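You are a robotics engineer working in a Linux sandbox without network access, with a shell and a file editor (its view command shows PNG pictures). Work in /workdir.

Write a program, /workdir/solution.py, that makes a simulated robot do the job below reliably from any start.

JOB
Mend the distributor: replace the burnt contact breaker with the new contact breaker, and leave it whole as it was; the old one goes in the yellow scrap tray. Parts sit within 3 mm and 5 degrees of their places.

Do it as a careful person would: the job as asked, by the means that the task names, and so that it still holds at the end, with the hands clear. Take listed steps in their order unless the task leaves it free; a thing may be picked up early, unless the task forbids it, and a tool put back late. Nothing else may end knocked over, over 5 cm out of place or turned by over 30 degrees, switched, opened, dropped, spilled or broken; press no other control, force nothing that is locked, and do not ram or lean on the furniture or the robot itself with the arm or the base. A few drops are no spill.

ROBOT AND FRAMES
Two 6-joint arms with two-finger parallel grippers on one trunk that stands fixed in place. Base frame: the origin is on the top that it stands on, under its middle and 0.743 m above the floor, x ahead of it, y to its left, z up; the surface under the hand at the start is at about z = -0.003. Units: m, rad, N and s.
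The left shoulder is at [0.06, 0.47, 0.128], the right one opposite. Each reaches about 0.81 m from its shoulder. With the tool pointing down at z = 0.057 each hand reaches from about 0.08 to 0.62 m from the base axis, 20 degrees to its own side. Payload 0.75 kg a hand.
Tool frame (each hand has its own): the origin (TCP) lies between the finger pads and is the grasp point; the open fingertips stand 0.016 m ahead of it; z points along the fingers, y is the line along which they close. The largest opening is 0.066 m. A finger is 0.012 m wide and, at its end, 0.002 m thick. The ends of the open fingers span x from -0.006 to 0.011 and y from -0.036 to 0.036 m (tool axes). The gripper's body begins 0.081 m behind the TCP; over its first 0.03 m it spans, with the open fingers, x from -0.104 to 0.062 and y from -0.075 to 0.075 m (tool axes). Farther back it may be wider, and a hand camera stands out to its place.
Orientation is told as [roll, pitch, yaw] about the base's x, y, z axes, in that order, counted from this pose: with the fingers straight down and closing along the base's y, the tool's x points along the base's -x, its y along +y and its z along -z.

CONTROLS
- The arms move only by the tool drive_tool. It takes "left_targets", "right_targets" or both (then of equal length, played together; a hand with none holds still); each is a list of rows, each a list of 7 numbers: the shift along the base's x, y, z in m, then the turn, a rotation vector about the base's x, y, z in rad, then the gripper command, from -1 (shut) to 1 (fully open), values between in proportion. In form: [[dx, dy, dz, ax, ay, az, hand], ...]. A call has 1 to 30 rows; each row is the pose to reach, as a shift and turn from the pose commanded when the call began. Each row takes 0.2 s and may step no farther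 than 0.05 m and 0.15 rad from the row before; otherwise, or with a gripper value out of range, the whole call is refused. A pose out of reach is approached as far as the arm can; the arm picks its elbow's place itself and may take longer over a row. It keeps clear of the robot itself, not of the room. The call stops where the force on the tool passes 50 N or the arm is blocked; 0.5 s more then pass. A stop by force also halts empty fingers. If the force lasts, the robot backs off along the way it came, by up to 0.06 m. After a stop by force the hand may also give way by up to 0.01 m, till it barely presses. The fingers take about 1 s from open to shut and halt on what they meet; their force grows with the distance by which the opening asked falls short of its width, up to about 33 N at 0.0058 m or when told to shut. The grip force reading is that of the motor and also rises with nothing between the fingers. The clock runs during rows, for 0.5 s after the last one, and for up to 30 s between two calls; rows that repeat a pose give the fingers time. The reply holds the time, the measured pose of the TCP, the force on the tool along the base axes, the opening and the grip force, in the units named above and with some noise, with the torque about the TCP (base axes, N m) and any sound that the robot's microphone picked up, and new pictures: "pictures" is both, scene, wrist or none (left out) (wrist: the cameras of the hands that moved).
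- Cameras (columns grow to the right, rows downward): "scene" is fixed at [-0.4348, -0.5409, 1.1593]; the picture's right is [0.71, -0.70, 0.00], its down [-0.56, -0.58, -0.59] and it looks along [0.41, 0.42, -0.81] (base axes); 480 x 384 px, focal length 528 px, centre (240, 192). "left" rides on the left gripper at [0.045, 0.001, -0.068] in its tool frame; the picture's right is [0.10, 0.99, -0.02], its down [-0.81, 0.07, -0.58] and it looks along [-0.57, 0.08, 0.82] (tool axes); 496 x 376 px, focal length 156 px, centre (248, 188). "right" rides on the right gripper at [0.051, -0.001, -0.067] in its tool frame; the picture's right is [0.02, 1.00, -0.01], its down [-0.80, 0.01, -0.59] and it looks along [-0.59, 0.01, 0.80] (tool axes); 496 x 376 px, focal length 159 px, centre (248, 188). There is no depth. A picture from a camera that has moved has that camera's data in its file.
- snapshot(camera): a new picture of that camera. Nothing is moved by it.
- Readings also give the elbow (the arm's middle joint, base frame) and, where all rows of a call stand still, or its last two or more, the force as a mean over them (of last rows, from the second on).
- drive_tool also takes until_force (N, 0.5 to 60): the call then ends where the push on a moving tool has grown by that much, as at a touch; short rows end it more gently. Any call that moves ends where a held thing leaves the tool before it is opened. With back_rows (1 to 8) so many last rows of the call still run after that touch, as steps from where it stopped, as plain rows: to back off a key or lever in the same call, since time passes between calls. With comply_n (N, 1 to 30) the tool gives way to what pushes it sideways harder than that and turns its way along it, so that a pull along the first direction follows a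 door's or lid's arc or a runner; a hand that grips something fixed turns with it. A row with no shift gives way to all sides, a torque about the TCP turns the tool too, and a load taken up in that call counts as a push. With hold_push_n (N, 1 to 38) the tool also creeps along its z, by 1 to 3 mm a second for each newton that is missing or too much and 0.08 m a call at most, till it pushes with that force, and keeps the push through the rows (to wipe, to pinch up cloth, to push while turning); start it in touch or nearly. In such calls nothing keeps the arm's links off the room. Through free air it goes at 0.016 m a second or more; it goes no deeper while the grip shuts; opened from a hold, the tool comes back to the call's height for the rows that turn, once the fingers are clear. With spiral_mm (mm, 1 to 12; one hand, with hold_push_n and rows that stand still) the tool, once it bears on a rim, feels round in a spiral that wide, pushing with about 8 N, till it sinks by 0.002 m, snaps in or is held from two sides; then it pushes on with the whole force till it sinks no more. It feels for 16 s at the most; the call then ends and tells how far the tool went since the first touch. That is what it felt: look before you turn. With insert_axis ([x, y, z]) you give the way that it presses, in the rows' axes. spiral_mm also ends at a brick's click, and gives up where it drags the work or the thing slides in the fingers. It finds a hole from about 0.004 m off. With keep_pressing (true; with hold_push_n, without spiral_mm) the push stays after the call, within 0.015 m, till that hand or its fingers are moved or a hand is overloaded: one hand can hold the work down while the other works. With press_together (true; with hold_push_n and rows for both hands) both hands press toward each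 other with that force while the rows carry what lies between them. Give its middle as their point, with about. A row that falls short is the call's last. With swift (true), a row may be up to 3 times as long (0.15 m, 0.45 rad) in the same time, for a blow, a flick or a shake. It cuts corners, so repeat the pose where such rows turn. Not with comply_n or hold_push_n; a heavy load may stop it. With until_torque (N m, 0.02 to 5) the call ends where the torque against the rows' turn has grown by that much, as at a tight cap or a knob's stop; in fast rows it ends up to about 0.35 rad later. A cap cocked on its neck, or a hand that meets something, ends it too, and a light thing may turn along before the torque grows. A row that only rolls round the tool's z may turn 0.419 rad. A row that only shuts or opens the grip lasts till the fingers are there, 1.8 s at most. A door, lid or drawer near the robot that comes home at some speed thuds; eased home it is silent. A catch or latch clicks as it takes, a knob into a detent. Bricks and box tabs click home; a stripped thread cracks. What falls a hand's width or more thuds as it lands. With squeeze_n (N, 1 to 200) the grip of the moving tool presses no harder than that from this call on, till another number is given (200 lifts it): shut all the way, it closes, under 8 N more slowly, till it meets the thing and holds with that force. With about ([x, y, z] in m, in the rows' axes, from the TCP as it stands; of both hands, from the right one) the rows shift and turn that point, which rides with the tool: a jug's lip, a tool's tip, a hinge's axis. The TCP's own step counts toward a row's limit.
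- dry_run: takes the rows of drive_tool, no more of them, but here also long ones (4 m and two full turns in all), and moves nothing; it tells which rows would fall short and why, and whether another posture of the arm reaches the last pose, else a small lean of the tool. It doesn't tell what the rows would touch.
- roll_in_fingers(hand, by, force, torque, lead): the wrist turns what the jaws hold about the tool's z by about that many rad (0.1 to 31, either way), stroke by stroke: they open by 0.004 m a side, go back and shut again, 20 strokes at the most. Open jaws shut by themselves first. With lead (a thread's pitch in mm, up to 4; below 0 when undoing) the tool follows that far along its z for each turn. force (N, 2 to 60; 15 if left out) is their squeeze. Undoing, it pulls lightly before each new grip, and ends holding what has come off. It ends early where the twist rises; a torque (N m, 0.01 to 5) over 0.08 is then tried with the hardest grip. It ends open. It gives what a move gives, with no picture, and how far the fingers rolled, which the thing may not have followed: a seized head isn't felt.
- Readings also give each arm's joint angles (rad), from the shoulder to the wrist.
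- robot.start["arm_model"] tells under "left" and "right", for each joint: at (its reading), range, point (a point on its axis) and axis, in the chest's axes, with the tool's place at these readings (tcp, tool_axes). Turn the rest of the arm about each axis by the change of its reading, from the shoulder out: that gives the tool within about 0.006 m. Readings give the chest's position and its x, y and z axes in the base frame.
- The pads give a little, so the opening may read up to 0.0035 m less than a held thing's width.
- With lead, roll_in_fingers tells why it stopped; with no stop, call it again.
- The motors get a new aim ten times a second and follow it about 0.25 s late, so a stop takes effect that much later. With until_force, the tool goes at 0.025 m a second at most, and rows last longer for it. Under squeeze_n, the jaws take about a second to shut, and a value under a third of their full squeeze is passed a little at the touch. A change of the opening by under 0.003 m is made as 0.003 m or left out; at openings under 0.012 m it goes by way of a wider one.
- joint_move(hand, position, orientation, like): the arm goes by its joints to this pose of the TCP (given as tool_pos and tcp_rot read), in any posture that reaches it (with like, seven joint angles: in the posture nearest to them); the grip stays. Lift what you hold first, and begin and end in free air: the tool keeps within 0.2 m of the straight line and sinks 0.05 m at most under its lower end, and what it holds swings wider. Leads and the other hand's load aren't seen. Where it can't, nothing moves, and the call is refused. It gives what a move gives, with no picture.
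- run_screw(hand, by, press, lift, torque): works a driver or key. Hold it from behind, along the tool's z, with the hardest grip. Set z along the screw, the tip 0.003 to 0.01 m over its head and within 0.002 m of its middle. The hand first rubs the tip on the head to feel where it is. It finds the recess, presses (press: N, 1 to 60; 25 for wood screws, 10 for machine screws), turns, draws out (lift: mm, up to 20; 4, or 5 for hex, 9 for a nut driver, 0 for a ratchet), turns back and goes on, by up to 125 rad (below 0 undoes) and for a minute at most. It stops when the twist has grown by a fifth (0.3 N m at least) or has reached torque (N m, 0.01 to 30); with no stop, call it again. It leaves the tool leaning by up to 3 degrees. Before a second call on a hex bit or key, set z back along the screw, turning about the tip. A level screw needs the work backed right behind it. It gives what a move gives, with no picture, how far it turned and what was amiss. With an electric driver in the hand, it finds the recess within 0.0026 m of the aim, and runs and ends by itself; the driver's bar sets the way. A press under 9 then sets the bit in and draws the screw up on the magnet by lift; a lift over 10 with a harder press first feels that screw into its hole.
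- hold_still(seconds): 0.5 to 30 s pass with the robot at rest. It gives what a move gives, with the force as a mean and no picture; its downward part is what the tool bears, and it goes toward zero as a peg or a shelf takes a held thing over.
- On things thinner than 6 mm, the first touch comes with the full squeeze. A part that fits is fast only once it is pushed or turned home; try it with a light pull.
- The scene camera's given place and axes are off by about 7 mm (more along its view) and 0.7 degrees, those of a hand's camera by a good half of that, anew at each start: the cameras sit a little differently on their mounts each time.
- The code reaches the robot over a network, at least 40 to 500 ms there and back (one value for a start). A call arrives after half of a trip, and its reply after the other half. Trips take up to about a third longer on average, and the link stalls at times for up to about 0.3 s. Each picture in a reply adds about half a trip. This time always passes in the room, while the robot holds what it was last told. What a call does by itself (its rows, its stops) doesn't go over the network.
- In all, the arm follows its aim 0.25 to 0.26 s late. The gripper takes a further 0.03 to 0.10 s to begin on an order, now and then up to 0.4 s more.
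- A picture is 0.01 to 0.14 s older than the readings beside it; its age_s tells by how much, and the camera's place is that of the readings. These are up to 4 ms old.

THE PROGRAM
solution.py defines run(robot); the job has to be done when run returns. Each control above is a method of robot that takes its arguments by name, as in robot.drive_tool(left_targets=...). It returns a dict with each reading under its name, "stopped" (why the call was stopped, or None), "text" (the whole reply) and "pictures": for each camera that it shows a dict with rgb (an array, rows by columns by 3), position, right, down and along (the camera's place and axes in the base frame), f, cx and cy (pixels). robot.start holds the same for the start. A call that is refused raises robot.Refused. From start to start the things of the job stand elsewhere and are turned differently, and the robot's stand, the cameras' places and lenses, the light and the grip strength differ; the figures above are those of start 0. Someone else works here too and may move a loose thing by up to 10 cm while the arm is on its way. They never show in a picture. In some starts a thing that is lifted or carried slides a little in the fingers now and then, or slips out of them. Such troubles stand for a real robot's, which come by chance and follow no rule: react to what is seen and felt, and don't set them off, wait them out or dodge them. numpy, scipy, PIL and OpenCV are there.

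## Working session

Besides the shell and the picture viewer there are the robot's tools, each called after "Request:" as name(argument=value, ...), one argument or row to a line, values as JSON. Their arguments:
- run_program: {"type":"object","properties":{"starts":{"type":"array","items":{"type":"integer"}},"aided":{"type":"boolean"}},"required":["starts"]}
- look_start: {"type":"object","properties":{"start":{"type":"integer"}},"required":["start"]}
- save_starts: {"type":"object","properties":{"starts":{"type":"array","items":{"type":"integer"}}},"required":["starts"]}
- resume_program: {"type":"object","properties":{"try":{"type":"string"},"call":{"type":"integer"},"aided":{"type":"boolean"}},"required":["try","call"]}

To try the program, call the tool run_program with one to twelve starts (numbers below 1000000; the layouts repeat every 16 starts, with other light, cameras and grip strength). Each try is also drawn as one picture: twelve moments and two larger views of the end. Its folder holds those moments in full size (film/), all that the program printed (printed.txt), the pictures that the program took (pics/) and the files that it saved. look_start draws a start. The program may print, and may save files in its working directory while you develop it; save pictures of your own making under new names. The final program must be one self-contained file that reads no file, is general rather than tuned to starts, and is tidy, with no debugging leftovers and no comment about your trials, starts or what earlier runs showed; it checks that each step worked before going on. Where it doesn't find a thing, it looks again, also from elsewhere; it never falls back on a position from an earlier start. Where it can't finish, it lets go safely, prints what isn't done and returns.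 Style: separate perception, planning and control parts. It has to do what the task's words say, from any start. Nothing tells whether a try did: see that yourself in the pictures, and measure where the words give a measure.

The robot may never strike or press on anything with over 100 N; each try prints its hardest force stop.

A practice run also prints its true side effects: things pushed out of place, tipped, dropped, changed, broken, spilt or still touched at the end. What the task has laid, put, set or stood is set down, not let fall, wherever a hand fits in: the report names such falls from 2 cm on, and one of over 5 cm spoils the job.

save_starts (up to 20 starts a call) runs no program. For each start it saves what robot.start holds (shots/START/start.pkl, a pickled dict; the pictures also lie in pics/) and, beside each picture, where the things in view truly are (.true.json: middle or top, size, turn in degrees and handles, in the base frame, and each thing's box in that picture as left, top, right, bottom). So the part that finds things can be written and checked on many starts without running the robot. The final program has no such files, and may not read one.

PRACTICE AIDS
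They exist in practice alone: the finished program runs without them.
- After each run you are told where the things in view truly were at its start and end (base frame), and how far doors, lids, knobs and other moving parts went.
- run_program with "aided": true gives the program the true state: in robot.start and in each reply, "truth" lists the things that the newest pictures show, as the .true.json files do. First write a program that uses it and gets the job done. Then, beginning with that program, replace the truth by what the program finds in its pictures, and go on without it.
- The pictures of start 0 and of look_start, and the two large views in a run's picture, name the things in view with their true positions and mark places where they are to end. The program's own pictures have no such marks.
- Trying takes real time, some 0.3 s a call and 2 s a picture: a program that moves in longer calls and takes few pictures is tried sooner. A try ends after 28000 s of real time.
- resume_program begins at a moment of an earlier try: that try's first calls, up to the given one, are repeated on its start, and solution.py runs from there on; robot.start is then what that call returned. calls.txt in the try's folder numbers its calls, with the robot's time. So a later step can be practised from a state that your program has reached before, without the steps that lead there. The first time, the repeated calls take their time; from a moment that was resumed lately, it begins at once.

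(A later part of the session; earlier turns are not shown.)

```bash
cd /workdir && cat src/40_find.py src/45_bench.py
```

```text
# ======================================================================================
# Perception: finding things
# ======================================================================================

class TopView:
    """The paints of the working area on one level, from sight lines that pass the known things."""

    CELL = 2 * MM

    def __init__(self, views, height, things=()):
        x, y = np.meshgrid(np.arange(-0.08, 0.36, self.CELL), np.arange(-0.45, 0.45, self.CELL), indexing="ij")
        self.points = np.stack([x, y, np.full_like(x, height)], -1)
        total, count = np.zeros((*x.shape, len(PAINTS))), np.zeros(x.shape)
        for view in views:
            pixels, sight = view.project(self.points), self.points - view.eye
            shown = (-sight[..., 2] > 0.4 * np.linalg.norm(sight, axis=-1)) & view.contains(self.points)
            shown &= look_up(np.uint8(ndimage.binary_dilation(view.mask([*things, view.fingers]), iterations=2)), pixels) == 0
            if shown.any():
                colours = view.colours(pixels)[shown]
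                total[shown] += paint_scores(colours, np.median(colours, 0))
                count += shown
        self.scores = (total - 0.5) / (count[..., None] + 0.5)

    def spots(self, paint, radius, count):
        """Middles of the patches that look most like this paint."""
        score = ndimage.gaussian_filter(self.scores[..., PAINTS.index(paint)], radius / 2 / self.CELL)
        peaks = (score == ndimage.maximum_filter(score, int(4 * radius / self.CELL))) & (score > -0.7)
        return self.points[peaks][np.argsort(-score[peaks])][:count]

    def largest_patch(self, paint):
        labels, _ = ndimage.label(ndimage.binary_opening(self.scores[..., PAINTS.index(paint)] > 0.4, iterations=2))
        sizes = np.bincount(labels.ravel())[1:]
        return self.points[labels == 1 + sizes.argmax()] if len(sizes) else np.zeros((0, 3))


def turns_of(thing, span, step=15 * DEG, about=None):
    """The thing turned about the vertical, by up to `span` either way."""
    return [thing.turned(UP * angle, thing.position if about is None else about) for angle in angles(step, span)]


def settle(guesses, views, others, shift, rise):
    """Fit a resting thing that is near one of the guesses; also gives its score."""
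    matcher = Matcher(guesses[0], views, others)
    fits = []
    for rough in matcher.best(guesses, level_lattice(2 * MM, shift), 3, with_edges=False):
        turn = 10 * DEG if len(guesses) > 1 else 0
        near, = matcher.best(turns_of(rough, turn, 5 * DEG), level_lattice(0.8 * MM, min(shift, 4 * MM)))
        fits.append(fit_edges(near, views, leeway(2, rise / MM, 0, 0.4 * turn / DEG), others)[0])
    scores = [matcher.score(fit) for fit in fits]
    return fits[np.argmax(scores)], max(scores)


def fit_in_hand(thing, view, others):
    """Fit a held thing, which may have slid and swung between the pads; also gives its score."""
    x, y, z = view.tool[:3, :3].T
    spread = np.array([2 * MM, 0.3 * MM, 2 * MM, 0.5 * DEG, 4 * DEG, 2 * DEG, 0])
    matcher = Matcher(thing, [view], others)
    swung = [thing.turned(y * angle, apply(view.tool, PAD_POINT)) for angle in angles(5 * DEG, 40 * DEG)]
    starts = [thing, *matcher.best(swung, lattice(MM, 10 * MM * x, 10 * MM * z), 2)]
    fits = [fit_edges(start, [view], spread, others, axes=view.tool[:3, :3])[0] for start in starts]
    scores = np.array([matcher.score(fit) for fit in fits])
    best = np.argmax(scores + [0.15, 0, 0])
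    return fits[best], scores[best]


def clearness(camera, thing, others):
    """How large and how completely a camera sees a thing."""
    shown, _ = thing.visible_surface(camera, [*others, camera.fingers], 14)
    return len(shown) ** 2 / np.sum((thing.centre - camera.eye) ** 2)


def clearest_views(views, thing, others, count):
    worth = np.array([clearness(view, thing, others) for view in views])
    return [views[index] for index in np.argsort(-worth)[:count] if worth[index] > 0]


def find_seated_cap(views):
    """The cap on the distributor, with its x axis pointing away from the vacuum can."""
    for spot in TopView(views, 1.5 * BODY_HEIGHT * MM).spots("red", 0.03, 3):
        sizes = [Thing(CAP, pose([*spot[:2], BODY_HEIGHT * scale * MM]), scale) for scale in np.arange(0.94, 1.23, 0.04)]
        middling = sizes[len(sizes) // 2]
        matcher = Matcher(middling, clearest_views(views, middling, (), 8))
        cap, = matcher.best(sizes, lattice(4 * MM, *np.diag([12, 12, 20]) * MM), with_edges=False)
        variants = [Thing(CAP, cap.turned(UP * angle).frame, cap.scale * factor)
                    for angle in np.arange(0, 90, 15) * DEG for factor in (0.97, 1, 1.03, 1.06)]
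        cap, = matcher.best(variants, lattice(3 * MM, *6 * MM * np.eye(3)))
        cap, = matcher.best([cap.turned(UP * angle) for angle in angles(4 * DEG, 8 * DEG)], lattice(MM, *2 * MM * np.eye(3)))
        cap, _ = fit_edges(cap, views, leeway(4, 4, 0, 5, 0.03), reaches=(3, 2, 2, 1.5, 1, 1, 1))
        if matcher.score(cap) > 1.2:
            return max((cap.turned(UP * quarter * np.pi / 2, cap.position) for quarter in range(4)),
                       key=lambda turned: stand_score(turned, views))
    raise StepFailed("the distributor is not in sight")


def stand_score(cap, views):
    """How well the views show the distributor's foot and vacuum can where this cap has them."""
    score = 0
    for thing, other in itertools.permutations(stand_under(cap)):
        score += Matcher(thing, clearest_views(views, thing, [cap, other], 5), [cap, other]).score(thing)
    return score


def find_mast(views, others):
    """Where the robot's own mast stands as the calibrated arms see it."""
    foot = Thing(MAST_FOOT, pose())
    near = clearest_views(views, foot, others, 10)
    return fit_edges(foot, near, leeway(5, 2, 0, 0), others, (4, 3, 3, 2, 2, 1.5, 1))[0].frame


def find_leaflet(cloud, floor):
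    """A wedge behind the board on which most of the cloud's points lie."""
    points = cloud[(cloud[:, 2] > floor + 0.02) & (cloud[:, 2] < 0.4) & (np.hypot(cloud[:, 0] - 0.2, cloud[:, 1]) < 0.45)]
    if len(points) < 30:
        raise StepFailed("the leaflet's stand is not in sight")
    a, b, c = points[np.random.default_rng(0).integers(len(points), size=(3, 300))]
    normals = unit(np.cross(b - a, c - a) + 1e-9)
    level = np.abs(normals @ points.T - np.sum(normals * a, 1)[:, None]) < 4 * MM
    board = points[level[level.sum(1).argmax()]]
    normal = np.linalg.svd(board - board.mean(0), full_matrices=False)[2][2]
    normal *= np.sign(normal[0])
    frame = pose([*board.mean(0)[:2], floor], rot_z(np.arctan2(normal[1], normal[0])))
    local = apply(inverse(frame), board) / MM
    top, slope = local[:, 2].max() + 20, -normal[2] / np.hypot(*normal[:2])
    foot, ridge = slope * (np.array([0, top]) - local[:, 2].mean())
    profile = [(foot, 0), (ridge, top), (ridge + 60, top), (ridge + 60, 0)]
    ends = local[:, 1].min() - 35, local[:, 1].max() + 35
    return Thing([Loft("light", *([(x, end, z) for x, z in profile] for end in ends))], frame)


def find_tray(views, floor, things):
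    """The yellow tray, or None."""
    patch = TopView(views, floor + TRAY_HEIGHT * MM, things).largest_patch("yellow")
    if len(patch) * TopView.CELL ** 2 < 0.06 ** 2:
        return None
    middle, sides, angle = cv2.minAreaRect(np.float32(patch[:, :2] / MM))
    return Thing(tray(*sides), pose([*np.multiply(middle, MM), floor], rot_z(angle * DEG)))


# ======================================================================================
# Perception: what is where
# ======================================================================================

Hold = collections.namedtuple("Hold", "point width yaws fits_seat")  # millimetres and degrees


@dataclasses.dataclass(eq=False)
class Part:
    """A loose part: what is known of its kind, in millimetres, and where it is."""

    name: str
    solids: list
    period: float          # turn after which it looks the same; 0 if it is round
    holds: list
    home: tuple            # its seat, from that of the cap
    gate: float            # height over the seat at which it has to be lined up
    lift: float            # height over the seat at which it is free
    depot: tuple           # where it is best parked: metres ahead and to the side
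    clicks: bool = False
    scrap: bool = False
    squeeze: float = 200   # newtons
    seated: bool = True
    seat: np.ndarray = None
    thing: Thing = None    # None while it is held or lost


def parts_list():
    all_round, across = range(0, 360, 15), (0, 20, 40, 140, 160, 180, 200, 220, 320, 340)
    breaker_holds = [Hold((-0.45, 0, 10), 25.7, (90, 270), True),
                     Hold((-8, 0, 10), 10.6, across, False), Hold((8, 0, 10), 8.8, across, False)]
    rotor_hold = Hold((0, 0, 9), 21.6, (0, 15, 30, 150, 165, 180, 195, 210, 330, 345), True)
    cap_hold, shield_hold = Hold((0, 0, 41), 54.2, all_round, True), Hold((0, 0, 14), 55, all_round, True)
    breaker_facts = 2 * np.pi, breaker_holds, (0.5, -14.4, 3.4), 12, 12, (0.10, 0.16)
    return [Part("cap", CAP, np.pi / 2, [cap_hold], (0, 0, 0), 10, 52, (0.21, 0.29), clicks=True),
            Part("rotor arm", ROTOR, 2 * np.pi, [rotor_hold], (0, 0, 28.1), 15, 15, (0.18, 0.17), clicks=True),
            Part("dust shield", SHIELD, 0, [shield_hold], (0, 0, 3.4), 8, 41, (0.06, 0.27), squeeze=15),
            Part("burnt breaker", BURNT, *breaker_facts, scrap=True),
            Part("new breaker", BREAKER, *breaker_facts, seated=False)]


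class Bench:
    """What is known of the things on the bench."""

    RECOGNISED = 1.0  # least score of a fit that is believed

    def __init__(self, views, cloud):
        self.parts = self.cap, self.rotor, self.shield, self.burnt, self.breaker = parts_list()
        self.untouched = [part for part in self.parts if part.seated]
        self.set_distributor(find_seated_cap(views))
        self.leaflet = find_leaflet(cloud, self.floor)
        self.mounts = robot_mounts(find_mast(views, [self.cap.thing, *self.stand]))
        self.tray = None
        self.spot_tray(views)
        self.spot(self.breaker, views)

    def set_distributor(self, cap):
        """Place the distributor and all that it holds under its cap."""
        self.scale = cap.scale
        self.floor = cap.position[2] - BODY_HEIGHT * cap.scale * MM
        self.body, self.stand = Thing(BODY, cap.frame, cap.scale), stand_under(cap)
        for part in self.parts:
            part.seat = pose(cap.to_world(part.home), cap.frame[:3, :3])
            if part.seated:
                part.thing = self.shape(part, part.seat)

    def shape(self, part, frame):
        return Thing(part.solids, frame, self.scale)

    def things(self, but=None, with_bowl=True):
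        """All things except one part; without the bowl, also except the distributor's top and what sits there."""
        parts = [part.thing for part in self.parts if part is not but and (with_bowl or not part.seated)]
        things = [*self.mounts, *self.stand, self.leaflet, self.tray, self.body if with_bowl else None, *parts]
        return [thing for thing in things if thing]

    def spot_tray(self, views):
        self.tray = None
        self.tray = find_tray(views, self.floor, self.things(self.burnt))
        return self.tray is not None

    def spot(self, part, views):
        """Search the whole bench for a part."""
        others, shape = self.things(part), self.shape(part, pose())
        top_view = TopView(views, self.floor + 1.5 * shape.centre[2], others)
        fits = [(None, self.RECOGNISED)]
        for spot in top_view.spots(part.solids[0].paint, part.solids[0].radii[0] * MM, 4):
            guess = shape.at(pose([*spot[:2], self.floor]))
            near = clearest_views(views, guess, others, 5)
            if near:
                fits.append(settle(turns_of(guess, part.period / 2), near, others, 14 * MM, 2 * MM))
        part.thing, _ = max(fits, key=lambda fit: fit[1])
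        part.seated = False
        return part.thing is not None

    def measure(self, part, views):
        """Fit a part to close views of where it is believed to be; false if it is not there."""
        if part.seated:
            guesses, shift, rise = turns_of(part.thing, part.period / 2, about=self.body.position), 2 * MM, MM
        else:
            guesses, shift, rise = turns_of(part.thing, part.period / 2), 12 * MM, 2 * MM
        thing, score = settle(guesses, views, self.things(part), shift, rise)
        if score > self.RECOGNISED:
            part.thing = thing
        return score > self.RECOGNISED

    def note_seat(self, part):
        """Remember how a part sat before it was first touched."""
        if part in self.untouched:
            self.untouched.remove(part)
            part.seat = part.thing.frame
            self.breaker.seat = self.burnt.seat

    def has_moved(self, part, view):
        """Whether this view shows that a part is not where it was."""
        others = self.things(part)
        if len(part.thing.visible_surface(view, [*others, view.fingers])[0]) < 0.6 * len(part.thing.visible_surface(view)[0]) + 1:
            return False
        thing, score = settle(turns_of(part.thing, min(part.period, 15 * DEG)), [view], others, 6 * MM, 0)
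        return score < self.RECOGNISED or np.abs(thing.outline - part.thing.outline).max() > 3 * MM
```

```bash
cd /workdir && cat src/50_plan.py src/60_control.py
```

```text
# ======================================================================================
# Planning
# ======================================================================================

TRAVEL_GAP = 12 * MM              # kept on fast moves
NEAR_GAPS = 6 * MM, 3 * MM        # kept on slow ones; the second only where there is no other way
RUN_UP = 12 * MM                  # straight way that the arm needs to get on its line
PLAY = 5 * MM                     # between each open finger and the part

Grip = collections.namedtuple("Grip", "tool hold lean")  # `tool` is its pose in the part's axes
Way = collections.namedtuple("Way", "hover entry gate end")  # tool poses that lead into a tight place


def straight_path(kin, start, end, pace, swing=0.10):
    """Joint angles that lead the tool along a line, rolling within the wrist's range."""
    ends = kin.tool(start), kin.tool(end)
    count = int(np.ceil(max(1, distance(*ends) / pace, abs(end[5] - start[5]) / swing)))
    while True:
        path = []
        for share in np.linspace(0, 1, count + 1):
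            blend = (1 - share) * ends[0] + share * ends[1]
            along = unit(blend[:3, 2])
            across = unit(np.cross(along, [1, 0, 0]))
            q = kin.joints(pose(blend[:3, 3], np.c_[np.cross(across, along), across, along]))
            q[5] = (1 - share) * start[5] + share * end[5]
            path.append(q)
        tools = [kin.tool(q) for q in path]
        if max(np.linalg.norm(difference(a, b)[3:]) for a, b in zip(tools[1:], tools)) <= swing + 0.01 or count > 200:
            return path[1:]
        count += 1 + count // 4


class Space:
    """The room that an arm has among some things, with its load given in the tool's axes."""

    def __init__(self, kin, floor, things, opening, load=None):
        self.kin, self.floor, self.things = kin, floor, things
        self.points = np.vstack([thing.outline for thing in things])
        self.carried = [jaws(round(opening, 3)), Thing(PALM, pose())] + ([load] if load else [])
        self.forearm = Thing(FOREARM, pose())

    def gap(self, tool):
        """Least distance from the things; negative where the pose cannot be taken."""
        if self.kin.margin(tool) < 0.02:
            return -1
        outlines = [apply(tool, thing.outline) for thing in self.carried]
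        if outlines[0][:, 2].min() < self.floor - 2 * MM:
            return -1
        elbow, _, _, axes = self.kin.chain(self.kin.joints(tool))
        forearm = pose(elbow, np.c_[np.cross(axes[2], axes[3]), axes[2], axes[3]])
        own = np.vstack([*outlines, apply(forearm, self.forearm.outline)])
        in_tool = apply(inverse(tool), self.points)
        return min(outlines[1][:, 2].min() - self.floor, *(thing.gap(own) for thing in self.things),
                   *(thing.gap(in_tool) for thing in self.carried))

    def is_free(self, start, end, needed, tight_spots=()):
        """Whether a straight move keeps a gap; away from tight spots, if any are named, a wider one."""
        path = straight_path(self.kin, self.kin.joints(start), self.kin.joints(end), 12 * MM, 0.12)
        for q in path[::-3] + path[-2::-3] + path[-3::-3]:
            tool = self.kin.tool(q)
            away = min((distance(tool, spot) for spot in tight_spots), default=0)
            if self.gap(tool) < needed + min(0.2 * away, TRAVEL_GAP):
                return False
        return True

    def way_out(self, tool):
        """The nearest pose with room to travel that a slow, straight move reaches; or None."""
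        here = self.gap(tool)
        if here >= TRAVEL_GAP:
            return tool
        directions = [-tool[:3, 2], UP] + [unit(UP + slant * level(angle)) for slant in (0.3, 0.8, 3)
                                           for angle in angles(45 * DEG, np.pi)]
        for length in np.arange(0.008, 0.25, 0.008):
            gaps = [self.gap(shifted(tool, length * direction)) for direction in directions]
            for direction, gap in zip(directions, gaps):
                if gap >= TRAVEL_GAP:
                    return shifted(tool, length * direction)
            directions = [d for d, gap in zip(directions, gaps) if gap >= min(here - 0.5 * MM, NEAR_GAPS[0])]
        return None

    def route(self, start, end):
        """Poses through which to travel to `end`, by the shortest way with two corners at most; or None."""
        stops = [start, *self._corners(start)], [end, *self._corners(end)]
        pairs = sorted(itertools.product(*(range(len(side)) for side in stops)), key=lambda pair: (
            distance(start, stops[0][pair[0]]) + distance(stops[0][pair[0]], stops[1][pair[1]])
            + distance(stops[1][pair[1]], end) + 0.02 * np.count_nonzero(pair)))
        for tight_spots in ((start, end), ()):
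            free = functools.partial(self.is_free, needed=TRAVEL_GAP - 2 * MM, tight_spots=tight_spots)
            reached = functools.cache(lambda side, index: index == 0 or free(stops[side][0], stops[side][index]))
            for a, b in pairs:
                if reached(0, a) and reached(1, b) and free(stops[0][a], stops[1][b]):
                    return stops[0][a:a + bool(a)] + stops[1][b:b + bool(b)] + [end]
        return None

    def _corners(self, tool):
        """Poses above and round a pose, mostly towards the shoulder; some with the hand straightened."""
        inward = unit((self.kin.shoulder - tool[:3, 3]) * [1, 1, 0])
        corners = [shifted(tool, rise * UP + pull * inward + [ahead, 0, 0]) for rise in (0, 0.025, 0.06, 0.11, 0.17, 0.23)
                   for pull, ahead in ((0, 0), (0.06, 0), (0.14, 0), (0.05, 0.06), (0.06, -0.02), (0.06, 0.02))]
        corners += [pointing_down(tool[:3, 3] + rise * UP + pull * inward, np.arctan2(-inward[1], -inward[0]))
                    for rise in (0.06, 0.14, 0.22) for pull in (0, 0.1, 0.2)]
        return [corner for corner in corners[1:] if corner[2, 3] < 0.34 and self.kin.margin(corner) > 0.02]

    def viewpoints(self, thing, others, count):
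        """Tool poses from which the hand's camera sees a thing well, and from different sides."""
        top = np.r_[thing.centre[:2], thing.outline[:, 2].max()]
        tools, sights, worth = [], [], []
        for yaw, back in itertools.product(angles(30 * DEG, np.pi), (0.0, 0.04, 0.10)):
            for rise in (0.032, 0.055, 0.09, 0.14, 0.20):
                tool = pointing_down(top + rise * UP - back * level(yaw), yaw)
                if self.gap(tool) >= TRAVEL_GAP:
                    joints = self.kin.joints(tool)
                    camera = Camera(self.kin, joints - self.kin.offsets, FULL_OPENING)
                    tools.append(tool)
                    sights.append(unit(thing.centre - camera.eye))
                    worth.append(clearness(camera, thing, others) / (1 + 0.15 * joints[5] ** 2))
                    break
        chosen, worth = [], np.array(worth)
        while len(chosen) < count and worth.any():
            best = worth.argmax()
            chosen.append(tools[best])
            worth = worth * np.minimum(np.sum((sights - sights[best]) ** 2, 1), 1)
        return sorted(chosen, key=lambda tool: self.kin.joints(tool)[5])


class Planner:
    """Chooses arms, grips, places and the ways to them."""

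    def __init__(self, bench, kinematics):
        self.bench, self.kinematics = bench, kinematics

    def space(self, kin, opening, load=None, but=None, with_bowl=True):
        return Space(kin, self.bench.floor, self.bench.things(but, with_bowl), opening, load)

    def opening(self, grip):
        return min(grip.hold.width * self.bench.scale * MM + 2 * PLAY, FULL_OPENING)

    def grips(self, part, at_seat):
        for hold, lean in itertools.product(part.holds, angles(15 * DEG, 0 if at_seat else 45 * DEG)):
            for yaw in hold.yaws if hold.fits_seat or not at_seat else ():
                pads = pointing_down(np.multiply(hold.point, self.bench.scale * MM), yaw * DEG, lean * level((yaw + 90) * DEG))
                yield Grip(pads @ pose(-PAD_POINT), hold, lean)

    def hand_way(self, kin, part, grip, place, at_seat, needed):
        """The way of the open hand round a part at a place; or None."""
        end, opening, thing = place @ grip.tool, self.opening(grip), self.bench.shape(part, place)
        points = apply(inverse(end), thing.outline)
        gate = FINGERTIP + 3 * MM - points[np.abs(points[:, 1]) > opening / 2 - PLAY - 3 * MM, 2].min(initial=FINGERTIP)
        wide = Space(kin, self.bench.floor, [*self.bench.things(part), thing], opening)
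        return self._way(self.space(kin, opening, None, part, not at_seat), wide, end, -end[:3, 2], gate, gate + RUN_UP, needed)

    def load_way(self, kin, part, grip, place, at_seat, needed):
        """The way of a held part down to a place; or None."""
        opening, load = self.opening(grip), self.bench.shape(part, inverse(grip.tool))
        gate, lift = np.multiply((part.gate, part.lift), self.bench.scale * MM) if at_seat else (6 * MM, 0)
        return self._way(self.space(kin, opening, None, part, not at_seat), self.space(kin, opening, load, part),
                         place @ grip.tool, UP, gate, max(lift, gate + RUN_UP), needed)

    @staticmethod
    def _way(near, wide, end, outward, gate, entry, needed):
        entry = shifted(end, entry * outward)
        hover = wide.way_out(entry) if near.is_free(entry, end, needed) and near.gap(entry) >= needed else None
        return None if hover is None else Way(hover, entry, shifted(end, gate * outward), end)

    def way_to_goal(self, kin, part, grip, needed):
        """The way of a held part to its seat or, if it is scrap, into the tray; or None."""
        if part.scrap:
            places = self._places(kin, part, grip, self.bench.tray.position + TRAY_FLOOR * MM * UP)
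        else:
            places = [part.seat] if grip.hold.fits_seat and abs(grip.lean) < 12 * DEG else []
        return first(self.load_way(kin, part, grip, place, not part.scrap, needed) for place in places)

    def way_to_bench(self, kin, part, grip, needed):
        """The way of a held part to a free spot from which it can go on to its goal; or None."""
        for spot in self._free_spots(part, np.multiply(part.depot, [1, np.sign(kin.shoulder[1])])):
            for place in self._places(kin, part, grip, spot):
                way = self.load_way(kin, part, grip, place, False, needed)
                if way and self.pick(part, place, False, self.way_to_goal):
                    return way
        return None

    def _places(self, kin, part, grip, spot):
        """Upright poses of a part at a spot that the arm reaches, those with its wrist least rolled first."""
        middle = self.bench.shape(part, pose()).centre * [1, 1, 0]
        straight = kin.joints(pose(spot) @ grip.tool)[5]
        places = [pose(spot, rot_z(straight + turn)) @ pose(-middle) for turn in sorted(angles(45 * DEG, np.pi), key=abs)]
        return [place for place in places if kin.margin(place @ grip.tool) > 0.1]

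    def _free_spots(self, part, wish):
        """Spots with room round them, those near `wish` first."""
        radius = max(np.ptp(self.bench.shape(part, pose()).outline[:, 0]) / 2, 0.02)
        grid = np.array(list(itertools.product(np.arange(radius - 0.01, 0.22, 0.005), np.arange(-0.29, 0.295, 0.005))))
        room = np.full(len(grid), np.inf)
        for thing in self.bench.things(part):
            sides = ConvexHull(thing.outline[:, :2]).equations
            room = np.minimum(room, (grid @ sides[:, :2].T + sides[:, 2]).max(1) - radius)
        merit = 15 * np.minimum(room, 0.035) - np.linalg.norm(grid - wish, axis=1)
        while (room > 0.012).any():
            spot = grid[np.argmax(np.where(room > 0.012, merit, -np.inf))]
            yield np.r_[spot, self.bench.floor]
            room[np.linalg.norm(grid - spot, axis=1) < 0.035] = 0

    def pick(self, part, place, at_seat, onward):
        """Arm, grip and way for taking a part from a place so that `onward` finds a way for it; or None."""
        to_seat = onward == self.way_to_goal and not part.scrap

        def cost(option):
            kin, grip = option
            rolls = [abs(kin.joints(frame @ grip.tool)[5]) for frame in (place, part.seat)]
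            crowded = at_seat and not part.scrap and kin.shoulder[1] * self.bench.tray.position[1] > 0
            return (0.2 * rolls[0] + 0.3 * rolls[1] * to_seat + 2 * abs(grip.lean) - 0.3 * grip.hold.fits_seat
                    + 3 * np.linalg.norm(place[:3, 3] - kin.shoulder) + crowded)

        options = [(kin, grip) for kin in self.kinematics for grip in self.grips(part, at_seat or to_seat)
                   if kin.margin(place @ grip.tool) > 0.05]
        for needed, (kin, grip) in itertools.product(NEAR_GAPS, sorted(options, key=cost)):
            way = self.hand_way(kin, part, grip, place, at_seat, needed)
            if way and self.load_way(kin, part, grip, place, at_seat, needed) and onward(kin, part, grip, needed):
                return kin, grip, way
        return None


def first(candidates):
    return next(filter(None, candidates), None)


def resting_pose(side):
    return pointing_down([0.2, side * 0.40, 0.31], 0)


def survey_poses(side):
    """Poses from which an arm sees its half of the bench, with every joint taking part."""
    poses = [(.20, .30, .31, -0.6, 0, -.3), (.16, .20, .31, 0.4, -.3, 0), (.20, .10, .31, 0, -.2, .25),
             (.14, .08, .28, -0.8, -.4, -.2), (.12, .14, .26, -1.6, 0, 0), (.15, .12, .25, -2.5, -.2, .1),
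             (.14, .05, .24, -1.2, -.2, 0), (.13, .04, .24, 0, -.15, -.3), (.13, .10, .24, 1.0, .1, 0),
             (.08, .20, .24, 0, 0, 0), (.06, .24, .14, -0.6, -.4, -.3), (.04, .24, .09, -1.2, 0, 0),
             (.10, .24, .08, -1.9, -.2, .1), (.10, .24, .20, -1.0, .3, -.2), (.10, .28, .30, -0.5, 0, 0)]
    return [pointing_down([x, side * y, z], side * yaw, [side * roll, pitch, 0]) for x, y, z, yaw, roll, pitch in poses]


# ======================================================================================
# Control
# ======================================================================================

class Arm:
    """Drives one arm in calibrated coordinates, and makes up for its joints' sag and friction."""

    GIVE = np.array([0, 0.0039, 0.0027, 0.0039, 0.0039, 0])              # rad for a newton metre
    WEIGHT = 9.0                                                         # newtons by which the hand sags
    FRICTION = np.array([0.003, 0.008, 0.0075, 0.0024, 0.0037, 0.0036])  # rad by which a joint trails

    def __init__(self, robot, hand):
        self.robot, self.hand = robot, hand
        self.side = 1 if hand == "left" else -1
        self.kin = Kinematics(robot.start, hand)
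        self.aimed_opening = FULL_OPENING
        self.clicked = False
        self._note(robot.start)
        self._start_afresh()
        self.command = self._aim(self.meant)

    def _note(self, reply):
        self.read_joints = self.kin.joints(read_tool(reply, self.hand))
        self.opening = reply[self.hand + "_gripper_width"]
        self.force = np.array(reply[self.hand + "_contact_force"])
        self.clicked |= any(sound in str(reply.get("heard")) for sound in ("snap", "click"))

    def _start_afresh(self):
        self.meant = self.read_joints.copy()            # the readings that the last move was to end at
        self.drift = np.zeros(6)                        # the way that each joint last moved
        self.push = 0.0                                 # newtons with which the tool is to press down
        self.command = self.kin.tool(self.read_joints)  # the pose at which the motors are believed to aim

    @property
    def tool(self):
        return self.kin.tool(self.read_joints + self.kin.offsets)

    @property
    def goal(self):
        return self.kin.tool(self.meant + self.kin.offsets)

    def look(self):
        reply = self.robot.snapshot(camera=self.hand)
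        return View(self.kin, reply["pictures"][self.hand], self.opening)

    def _drive(self, steps, **options):
        grip = float(np.clip(2 * self.aimed_opening / FULL_OPENING - 1, -1, 1))
        rows = [[*map(float, step), grip] for step in steps]
        reply = self.robot.drive_tool(**{self.hand + "_targets": rows}, **options)
        self._note(reply)
        if reply["stopped"] or "now the measured one" in reply["text"]:
            self._start_afresh()
            raise Setback(f"the {self.hand} arm {reply['stopped'] or 'fell short'}")

    def _aim(self, readings):
        """The command under which the arm goes on to these joint readings."""
        self.drift = np.clip(self.drift + (readings - self.meant) / self.FRICTION, -1, 1)
        self.meant = readings
        sag = (self.WEIGHT - self.push) * self.GIVE * self.kin.jacobian(readings)[2]
        return self.kin.tool(readings + sag + self.FRICTION * self.drift)

    def _play(self, path):
        """Pass through these joint angles."""
        for begin in range(0, len(path), 29):
            aims = [self._aim(q - self.kin.offsets) for q in path[begin:begin + 29]]
            steps = [difference(aim, self.command) for aim in aims]
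            if np.linalg.norm(steps[0][:3]) > 0.045 or np.linalg.norm(steps[0][3:]) > 0.14:
                steps.insert(0, steps[0] / 2)
            self.command = aims[-1]
            self._drive(steps)

    def _path(self, target, pace):
        return straight_path(self.kin, self.meant + self.kin.offsets, self.kin.joints(target), pace)

    def _learn(self, gain, except_along=np.zeros(3)):
        """Put a share of the present miss down to the command."""
        miss = np.clip(difference(self.tool, self.goal), -0.02, 0.02)
        miss[:3] -= except_along * (miss[:3] @ except_along)
        self.command = displaced(self.command, gain * miss)

    def grip(self, opening, **options):
        self.aimed_opening = opening
        self._drive(np.zeros((3, 6)), **options)

    def move(self, target, pace):
        """Go along a straight line, by `pace` in each row."""
        self._play(self._path(target, pace))

    def travel(self, target):
        """Go through free air and come to rest within some millimetres of `target`."""
        path = self._path(target, 0.03)
        self._play(path + 2 * path[-1:])
        self._learn(0.3)

    def creep(self, target, steer=True, resistance=5.0):
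        """Feel the way to `target` in small steps; false where something is met first.

        The tool is steered along its line unless something else guides it.
        """
        line = difference(target, self.goal)
        if np.linalg.norm(line[:3]) < MM:
            return True
        ahead = unit(line[:3])
        stuck, free_force = 0.0, max(-self.force @ ahead, 3.0)
        while (left := difference(target, self.tool)[:3] @ ahead) > 0.7 * MM:
            step, before = np.clip(0.7 * left, MM, 3 * MM if left < 0.025 else 6 * MM), self.tool
            self.move(pose(self.goal[:3, 3] + step * ahead, target[:3, :3]), 0.55 * step)
            moved, force = difference(self.tool, before)[:3] @ ahead, -self.force @ ahead
            stuck = stuck + step - moved if moved < 0.6 * step else 0.0
            rise = (force - free_force) / resistance
            if stuck > 1.8 * MM * resistance or (stuck > 2.5 * MM and rise > 1) or rise > 2.2:
                return False
            if not stuck:
                free_force += np.clip(force - free_force, -1, 0.4)
                self._learn(0.5 * steer, ahead)
        return True

    def line_up(self, way, point, tolerance):
        """Go from the way's entry to its gate until a point of the tool arrives there closely."""
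        for attempt in range(5):
            if not self.creep(way.gate):
                raise Setback("the hand met something on its way")
            miss = apply(self.tool, point) - apply(way.gate, point)
            off_line = np.linalg.norm(np.cross(miss, unit(difference(way.gate, way.entry)[:3])))
            turned = np.linalg.norm(difference(self.tool, way.gate)[3:])
            if max(off_line / tolerance, turned / (1.2 * DEG)) < 1 + 0.25 * attempt:
                return
            self.move(shifted(way.gate, RUN_UP * unit(difference(way.entry, way.gate)[:3])), 4 * MM)
        raise Setback("the hand did not get on its line")

    def press(self, force):
        """Press straight down, harder and harder, until it clicks or `force` is reached; then ease off."""
        while not self.clicked and self.force[2] < force and self.push < 1.5 * force:
            self.push += 3.0
            self._play(2 * [self.meant + self.kin.offsets])
        self.relax()

    def relax(self):
        """Stay where the tool is, without pushing or pulling."""
        self.push, self.drift, self.meant = 0.0, self.drift / 2, self.read_joints.copy()
        self._play(2 * [self.meant + self.kin.offsets])
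```

```bash
cd /workdir && cat src/70_job.py; cat dev.py vis.py fake.py build.py
```

```text
# ======================================================================================
# The job
# ======================================================================================

class Job:
    """Carries out the repair with one arm at a time, while the other rests."""

    ATTEMPTS = 8

    def __init__(self, robot):
        self.arms = [Arm(robot, "left"), Arm(robot, "right")]
        self.arm = self.bench = self.planner = None
        self.held = self.grip = None

    def steps(self):
        """What has to be done, in its order."""
        return [("survey the bench", self.survey),
                ("take off the cap", lambda: self.take_off(self.bench.cap)),
                ("take off the rotor arm", lambda: self.take_off(self.bench.rotor)),
                ("take off the dust shield", lambda: self.take_off(self.bench.shield)),
                ("put the burnt breaker in the tray", self.scrap),
                ("fit the new breaker", lambda: self.fit(self.bench.breaker)),
                ("put the dust shield back", lambda: self.fit(self.bench.shield)),
                ("put the rotor arm back", lambda: self.fit(self.bench.rotor)),
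                ("put the cap back", lambda: self.fit(self.bench.cap))]

    # ---- steps ----

    def survey(self):
        calibrator = Calibrator(arm.kin for arm in self.arms)
        for arm in self.arms:
            arm.travel(resting_pose(arm.side))
        for arm in reversed(self.arms):
            for tool in survey_poses(arm.side):
                if arm.kin.margin(tool) > 0.03:
                    arm.travel(tool)
                    calibrator.add(arm.look())
            arm.travel(resting_pose(arm.side))
        calibrator.solve()
        self.bench = Bench(calibrator.views, calibrator.cloud)
        self.planner = Planner(self.bench, [arm.kin for arm in self.arms])
        cap = self.bench.cap
        self.use(self.choose_grip(cap, [self.planner.way_to_bench])[0])
        views = self.look_round(cap) + calibrator.views
        self.bench.set_distributor(fit_edges(cap.thing, views, leeway(3, 3, 0.3, 3, 0.02))[0])

    def take_off(self, part):
        self.persist(part, lambda: self.transfer(part, [self.planner.way_to_bench]))

    def scrap(self):
        self.persist(self.bench.burnt, lambda: self.transfer(self.bench.burnt, self.ways_to_goal()))

    def fit(self, part):
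        self.persist(part, lambda: self.transfer(part, self.ways_to_goal()) and self.secure(part))

    def ways_to_goal(self):
        return [self.planner.way_to_goal, self.planner.way_to_bench]

    def persist(self, part, attempt):
        for _ in range(self.ATTEMPTS):
            try:
                if attempt():
                    return
            except Setback as setback:
                print(f"{part.name}: {setback}; trying again")
                self.recover()
        raise StepFailed(f"the {part.name} did not get to its place")

    def transfer(self, part, onwards):
        """Take a part and put it down by the first of `onwards` that can be done; true if that was the first."""
        if self.held is None:
            self.take(part, onwards)
        return self.put(onwards) == onwards[0]

    def secure(self, part):
        """Check that a part sits in its seat, and press it home if it does not."""
        if self.sits_right(part) and (self.arm.clicked or not part.clicks):
            return True
        self.press_from_above(part)
        return self.sits_right(part)

    # ---- moving about ----

    def use(self, kin):
        arm = next(arm for arm in self.arms if arm.kin is kin)
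        if self.arm not in (None, arm):
            self.go(resting_pose(self.arm.side))
        self.arm = arm

    def go(self, target):
        load = self.held and self.bench.shape(self.held, inverse(self.grip.tool))
        space = self.planner.space(self.arm.kin, self.arm.opening, load)
        start = space.way_out(self.arm.goal)
        route = None if start is None else space.route(start, target)
        if route is None:
            raise StepFailed(f"there is no free way for the {self.arm.hand} arm")
        self.arm.creep(start)
        for tool in route:
            self.arm.travel(tool)
            self.check_hold()

    def open(self, opening):
        if abs(self.arm.aimed_opening - opening) > MM:
            self.arm.grip(opening)

    # ---- looking ----

    def look_round(self, part):
        """Close views of where a part is believed to be."""
        space = self.planner.space(self.arm.kin, FULL_OPENING)
        tools = space.viewpoints(part.thing, self.bench.things(part), 3)
        if not tools:
            raise StepFailed(f"there is no way to look at the {part.name}")
        views = []
        for tool in tools[::1 if self.arm.meant[5] < 0 else -1]:
            self.go(tool)
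            self.open(FULL_OPENING)
            views.append(self.arm.look())
        return views

    def search(self, found, name):
        """Look over the bench, with one arm and then the other, until `found` is content with the views."""
        views = []
        for arm in 2 * sorted(self.arms, key=lambda arm: arm is not self.arm):
            self.use(arm.kin)
            space = self.planner.space(arm.kin, FULL_OPENING)
            for tool in survey_poses(arm.side):
                if tool[2, 3] > 0.18 and space.gap(tool) >= TRAVEL_GAP:
                    self.go(tool)
                    self.open(FULL_OPENING)
                    views.append(arm.look())
            if found(views):
                return
        raise StepFailed(f"the {name} is nowhere to be seen")

    def sits_right(self, part):
        views, others = self.look_round(part), self.bench.things(part)
        if not self.bench.measure(part, views):
            part.thing = None
            raise Setback("it is not at its seat")
        part.thing, _ = fit_edges(part.thing, views, leeway(2, 3, 4, 3 if part.period else 0), others)
        miss = difference(part.thing.frame, part.seat)
        return np.hypot(*miss[:2]) < 2.2 * MM and abs(miss[2]) < 1.5 * MM and np.linalg.norm(miss[3:]) < 4 * DEG

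    # ---- taking ----

    def choose_grip(self, part, onwards):
        for onward in onwards:
            if choice := self.planner.pick(part, part.thing.frame, part.seated, onward):
                return choice
        raise StepFailed(f"no hand gets at the {part.name}")

    def take(self, part, onwards):
        if part.thing is None:
            self.search(lambda views: self.bench.spot(part, views), part.name)
        self.use(self.choose_grip(part, onwards)[0])
        if not self.bench.measure(part, self.look_round(part)):
            part.thing = None
            raise Setback("it is not where it was")
        if part.seated:
            self.bench.note_seat(part)
        kin, grip, way = self.choose_grip(part, onwards)
        self.use(kin)
        self.open(self.planner.opening(grip))
        self.reach_round(part, grip, way)
        self.close_on(part, grip)
        if not self.arm.creep(shifted(self.arm.goal, UP * max(part.seated * part.lift * self.bench.scale * MM, 18 * MM)), resistance=25):
            raise Setback("it does not come up")
        part.seated = False
        self.check_hold()

    def reach_round(self, part, grip, way):
        self.go(way.hover)
        if self.bench.has_moved(part, self.arm.look()):
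            raise Setback("it has been moved")
        if not self.arm.creep(way.entry):
            raise Setback("the hand met something on its way")
        play = (self.arm.opening - grip.hold.width * self.bench.scale * MM) / 2
        self.arm.line_up(way, PAD_POINT, np.clip(play / 3, 0.7 * MM, 1.2 * MM))
        if self.bench.has_moved(part, self.arm.look()):
            raise Setback("it has been moved")
        if not self.arm.creep(way.end) and np.linalg.norm(difference(way.end, self.arm.tool)[:3]) > 4 * MM:
            self.arm.move(way.entry, 5 * MM)
            raise Setback("the fingers did not get round it")

    def close_on(self, part, grip):
        self.arm.grip(0, squeeze_n=part.squeeze)
        if not self.fits_fingers(grip):
            self.release(grip)
            raise Setback("the fingers did not close on it")
        self.arm.relax()
        in_hand = inverse(self.arm.tool) @ part.thing.frame
        off_centre = apply(in_hand, np.multiply(grip.hold.point, self.bench.scale * MM)) * [0, 1, 0]
        self.held, self.grip, part.thing = part, grip._replace(tool=inverse(shifted(in_hand, -off_centre))), None

    def fits_fingers(self, grip):
        return -4.5 * MM < self.arm.opening - grip.hold.width * self.bench.scale * MM < 4 * MM

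    def check_hold(self):
        if self.held and not self.fits_fingers(self.grip):
            raise Setback("it has slipped out of the fingers")

    # ---- putting down ----

    def check_grip(self):
        """See how the held part lies in the fingers; gives how far it has moved there."""
        view = self.arm.look()
        believed = self.bench.shape(self.held, view.tool @ inverse(self.grip.tool))
        seen, _ = fit_in_hand(believed, view, self.bench.things())
        tool = inverse(seen.frame) @ view.tool
        self.grip = Grip(tool, self.grip.hold, np.pi - tilt(tool))
        return np.linalg.norm(seen.outline - believed.outline, axis=1).max()

    def choose_way(self, onwards):
        for onward, needed in itertools.product(onwards, (*NEAR_GAPS, MM)):
            if way := onward(self.arm.kin, self.held, self.grip, needed):
                return onward, way
        raise StepFailed(f"there is no place to put the {self.held.name}")

    def put(self, onwards):
        part = self.held
        self.check_grip()
        for _ in range(3):
            onward, way = self.choose_way(onwards)
            self.go(way.hover)
            if self.check_grip() < 1.5 * MM:
                break
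        if not self.arm.creep(way.entry):
            raise Setback("it met something on its way")
        at_seat = onward == self.planner.way_to_goal and not part.scrap
        if at_seat:
            self.insert(part, way)
        elif self.arm.creep(shifted(way.end, -6 * MM * UP)) or self.arm.tool[2, 3] > way.end[2, 3] + 6 * MM:
            self.arm.move(way.entry, 5 * MM)
            raise Setback("it did not come to rest where it should")
        else:
            self.arm.relax()
        part.thing, part.seated = self.bench.shape(part, way.end @ inverse(self.grip.tool)), at_seat
        self.release(self.grip)
        return onward

    def insert(self, part, way):
        arm = self.arm
        arm.clicked = False
        arm.line_up(way, inverse(self.grip.tool)[:3, 3], 0.6 * MM)
        if self.check_grip() > 1.5 * MM:
            arm.move(way.entry, 5 * MM)
            raise Setback("it has slid in the fingers")
        arm.creep(shifted(way.end, -3 * MM * UP), steer=False)
        if arm.tool[2, 3] - way.end[2, 3] > 2.8 * MM:
            arm.move(way.entry, 5 * MM)
            raise Setback("it caught before its seat")
        arm.press(32 if part.clicks else 10)

    def release(self, grip):
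        """Open the fingers and draw them back."""
        self.held = self.grip = None
        self.arm.grip(self.planner.opening(grip))
        self.arm.creep(self.arm.goal @ pose([0, 0, -0.024]))

    # ---- when things go wrong ----

    def recover(self):
        if self.held and not self.fits_fingers(self.grip):
            self.held = self.grip = None

    def let_go(self):
        """Set down what is held, and take the hands out of the way."""
        if self.held:
            self.persist(self.held, lambda: self.held is None or self.put([self.planner.way_to_bench]))
        if self.arm:
            self.go(resting_pose(self.arm.side))


def run(robot):
    job = Job(robot)
    steps = job.steps()
    try:
        while steps:
            steps[0][1]()
            steps.pop(0)
        print("The distributor is mended.")
    except (StepFailed, robot.Refused) as failure:
        print(f"Stopped: {failure}. Not done: {', '.join(name for name, _ in steps)}.")
    try:
        job.let_go()
    except (StepFailed, robot.Refused) as failure:
        print(f"The hands are not clear: {failure}.")
"""dev only: records replies, keeps printing out of the tool reply"""
import sys, pickle, traceback, time, numpy as np
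class Rec:
    def __init__(s,robot):
        s.r=robot; s.start=robot.start; s.Refused=robot.Refused; s.n=0; s.f=open('log.pk','wb'); s.truth={}; s.t=0; s._rec('start',{},robot.start)
    def _rec(s,name,k,d):
        pickle.dump((s.n,name,k,d),s.f); s.f.flush(); s.t=d.get('time_s',s.t)
        for t in d.get('truth',[]) or []: s.truth[t['name']]=t
        ex=[l for l in d.get('text','').split('\n') if not l.startswith(('left_','right_','chest','time_s')) and 'joints allow' not in l and l.strip()]
        if ex and name not in('snapshot',): print(f'   #{s.n} t={s.t} {name}:',' | '.join(ex)[:260])
    def __getattr__(s,name):
        def call(**k):
            d=getattr(s.r,name)(**k); s.n+=1; s._rec(name,k,d); return d
        return call
def wrap_run(fn):
    def run(robot):
        so=sys.stdout; sys.stdout=open('out.txt','w',buffering=1); t=time.time()
        np.set_printoptions(precision=2,suppress=True,floatmode='fixed',linewidth=220)
        try: res=fn(Rec(robot))
        except Exception: res=traceback.format_exc()[-600:]; print(traceback.format_exc())
        sys.stdout=so; print(res,'real %.0f s'%(time.time()-t))
    return run
def load(run):
    L=[];f=open(f'/workdir/runs/{run}/log.pk','rb')
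    while True:
        try: L.append(pickle.load(f))
        except EOFError: return L
from prog import *
import pickle
View.size=np.array([496,376])
from tile import tile
np.set_printoptions(precision=2,suppress=True,floatmode='fixed',linewidth=200)
def circle(r,z,c=(0,0),n=60,a0=0,a1=2*np.pi):
    a=np.linspace(a0,a1,n); return np.c_[c[0]+r*np.cos(a),c[1]+r*np.sin(a),np.full(n,z)]
def zoom(v,p,rad,size=400,pts=(),gamma=1.0,upright=False):
    """virtual camera looking at p; field +-rad metres"""
    p=np.array(p,float); z=unit(p-v.eye); x=unit(np.cross(z,UP)) if upright else unit(np.cross(v.camera[:3,1],z)); y=np.cross(z,x); D=np.linalg.norm(p-v.eye)
    g=(np.arange(size)-(size-1)/2)/(size/2)*rad
    W=p+g[None,:,None]*x+g[:,None,None]*y; uv=v.project(W).astype(np.float32)
    im=cv2.remap(v.rgb,uv[...,0],uv[...,1],cv2.INTER_CUBIC)
    if gamma!=1: im=(255*(im/255)**gamma).astype(np.uint8)
    cols=[(0,255,0),(0,255,255),(255,0,255),(255,255,0)]
    for k,P in enumerate(pts):
        if len(P)==0: continue
        d=np.atleast_2d(P)-v.eye; s=D/(d@z)
        for a,b in zip((d@x)*s,(d@y)*s):
            cv2.circle(im,(int(16*(a/rad*size/2+(size-1)/2)),int(16*(b/rad*size/2+(size-1)/2))),8,cols[k%4],-1,cv2.LINE_AA,4)
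    return im
def fit_dims(build,dims,free,items,reaches=(2,1.5,1,1,1,1),sig=1.5):
    """items: list of dict(frame,scale,views,others,spread); fits shared dims and poses"""
    import prog
    dims=dict(dims); d0=dict(dims); nf=len(free)
    for reach in reaches:
        n=nf+7*len(items); H=np.zeros((n,n)); g=np.zeros(n); F=E=0
        H[:nf,:nf]=np.eye(nf)/sig**2; g[:nf]=[(d0[k]-dims[k])/sig**2 for k in free]
        S=build(**dims); SD=[build(**{**dims,k:dims[k]+1e-6}) for k in free]
        for i,it in enumerate(items):
            th=Thing(S,it['frame'],it['scale']); idx=np.r_[np.arange(nf),nf+7*i+np.arange(7)]
            H[idx[nf:],idx[nf:]]+=np.maximum(it['spread'],1e-7)**-2.
            for v in it['views']:
                eye=th.to_local(v.eye); sm=np.vstack([s.edges(eye) for s in S]); P=th.to_world(sm[:,:3]); D=sm[:,3:]@th.frame[:3,:3].T
                ok=v.contains(P)
                for o in (th,*it.get('others',()),*([v.fingers] if it.get('fing',1) else [])): ok&=o.entries(v.eye,P).min(0)>1
                if not ok.any(): continue
                px,nr,ln=edge_normals(v,P[ok],D[ok]); off,tr=nearest_edges(v,px,nr,reach); bs=edge_sensitivity(v,P[ok],nr); lv=P[ok]-th.position
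                cols=[]
                for s2 in SD:
                    m=np.vstack([s.edges(eye) for s in s2])
                    cols.append(np.sum((th.to_world(m[:,:3])-P)[ok]*bs,1)/1e-6 if len(m)==len(sm) else np.zeros(ok.sum()))
                J=np.c_[np.array(cols).T.reshape(ok.sum(),nf),bs,np.cross(lv,bs),np.sum(lv*bs,1)]; W=J.T*tr*ln/reach**2
                H[np.ix_(idx,idx)]+=W@J; g[idx]+=W@off; F+=tr@ln; E+=ln.sum()
        st=np.linalg.solve(H,g)
        for j,k in enumerate(free): dims[k]+=st[j]
        for i,it in enumerate(items):
            s=st[nf+7*i:nf+7*i+7]; it['frame']=displaced(it['frame'],s); it['scale']*=np.exp(s[6])
    print('found %.2f'%(F/E),{k:round(float(dims[k]),2) for k in dims})
    return dims
def over(v,things,p,rad,size=400,gamma=.8,upright=True,fing=True):
    return zoom(v,p,rad,size,[t.visible_edges(v,[o for o in things if o is not t]+([v.fingers] if fing else []))[0] for t in things],gamma,upright)
def desc(t): return '%s yaw %.1f tilt %.1f s %.3f'%(t.position/MM,heading(t.frame)/DEG,tilt(t.frame)/DEG,t.scale)
def surveys():
    import glob
    for f in sorted(glob.glob('/workdir/runs/01[345]_start*/s0.pkl'),key=lambda f:int(f.split('start')[1].split('/')[0])):
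        arms,k=pickle.load(open(f,'rb')); yield int(f.split('start')[1].split('/')[0]),arms,k
def ld(f):
    arms,k=pickle.load(open('runs/'+f+'.pkl','rb'))
    for b in k.values():
        if isinstance(b,list):
            for v in b:
                if isinstance(v,View): v.locate()
    return k
"""offline dry run of planning: no pictures, ideal arm"""
from vis import *
import time,sys,prog,traceback
class FArm:
    def __init__(s,a):
        s.kin=a.kin; s.hand=a.hand; s.side=a.side; s.goal=resting_pose(a.side); s.opening=s.aimed_opening=FULL_OPENING; s.clicked=True; s.dist=0; s.slow=0; s.n=0
    tool=property(lambda s:s.goal); meant=property(lambda s:s.kin.joints(s.goal))
    def travel(s,T): assert s.kin.margin(T)>0; s.dist+=np.linalg.norm(difference(T,s.goal)[:3]); s.goal=T; s.n+=1
    def move(s,T,p): s.travel(T)
    def creep(s,T,steer=True,resistance=5):
        d=difference(T,s.goal)[:3]; s.slow+=np.linalg.norm(d)
        if s.kin.margin(T)<0: print('    !! creep out of reach',T[:3,3],s.kin.margin(T))
        s.goal=T
        if s.job.held and d[2]<0 and sys._getframe(1).f_code.co_name in('put','set_down','insert') and s.job.way is not None and T[2,3]<s.job.way.end[2,3]-.001: s.goal=s.job.way.end; return False
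        return True
    def line_up(s,way,p,t): s.creep(way.gate)
    def relax(s): pass
    def press(s,f): s.clicked=True
    def look(s): return None
    def grip(s,w,**k):
        s.aimed_opening=w; s.opening=w if w>0 else s.job.last.hold.width*s.job.bench.scale*MM
class FJob(Job):
    way=None
    def __init__(s,arms,bench):
        s.arms=[FArm(a) for a in arms]
        for a in s.arms: a.job=s
        s.arm=s.held=s.grip=None; s.bench=bench; s.planner=Planner(bench,[a.kin for a in arms])
        bench.measure=lambda *a:True; bench.has_moved=lambda *a:False
    def check_grip(s): return 0
    def sits_right(s,p): s.look_round(p); return True
    def look_round(s,p):
        v=super().look_round(p)
        if len(v)<3: print('    !! views',len(v))
        return v
    def reach_round(s,part,grip,way):
        s.last=grip; s.way=None
        s.log.append('%s[%s w%.0f l%.0f r%.0f h%.0f]'%(part.name[:3],s.arm.hand[0],grip.hold.width,grip.lean/DEG,s.arm.kin.joints(way.end)[5]/DEG,np.linalg.norm(difference(way.hover,way.entry)[:3])/MM)); super().reach_round(part,grip,way)
    def choose_way(s,o):
        r=super().choose_way(o); w=s.way=r[1]; s.log.append('>(%.0f,%.0f r%.0f h%.0f) '%(*(w.end[:2,3]/MM),s.arm.kin.joints(w.end)[5]/DEG,np.linalg.norm(difference(w.hover,w.entry)[:3])/MM)); return r
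def benches():
    import os
    if not os.path.exists('benches.pkl'):
        B={}
        for n,arms,k in surveys():
            for v in k['V']: v.kin.lens=(v.focal,v.centre,v.size); v.locate()
            b=Bench(k['V'],k['cloud']); B[n]=(arms,b.cap.thing.frame,b.scale,b.leaflet,b.tray,b.breaker.thing.frame,b.mounts[0].frame); print(n,b.mounts[0].position/MM,desc(b.cap.thing))
        a,cf,s_,leaf,tr,bf,mf=B[32]; dl=pose([.273,.213,-.009],rot_z(0))@inverse(pose([.314-.005,.116,-.004]))
        B[44]=(a,pose([.083,.066,.082],rot_z(-87*DEG)),1.04,leaf.at(dl@leaf.frame),Thing(tray(126,89),pose([.077,-.185,-.009],rot_z(-117*DEG))),pose([.142,.019,-.009],rot_z(-73*DEG)),pose())
        pickle.dump(B,open('benches.pkl','wb'))
    for n,(arms,cf,s,leaf,tr,bf,mf) in pickle.load(open('benches.pkl','rb')).items():
        b=Bench.__new__(Bench); prog.find_seated_cap=lambda v:Thing(CAP,cf,s); prog.find_leaflet=lambda *a:leaf; prog.find_tray=lambda *a:tr; prog.find_mast=lambda *a:mf
        b.spot=lambda p,v:setattr(p,'thing',b.shape(p,bf)); b.__init__([],None); yield n,arms,b
if __name__=='__main__':
  for n,arms,b in benches():
    if len(sys.argv)>1 and str(n) not in sys.argv[1:]: continue
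    j=FJob(arms,b); j.log=[]; t=time.time()
    try:
        for name,st in j.steps()[1:]: st()
        j.let_go()
    except StepFailed as e: j.log.append('FAILED %s: %s'%(name,e))
    print(n,'%.0fs'%(time.time()-t),'fast %.1f m in %d, slow %.2f'%tuple(sum(getattr(a,k) for a in j.arms) for k in('dist','n','slow')),''.join(j.log),flush=True)
import glob
open('/workdir/prog.py','w').write(''.join(open(f).read() for f in sorted(glob.glob('/workdir/src/*.py'))).rstrip('\n')+'\n')
```

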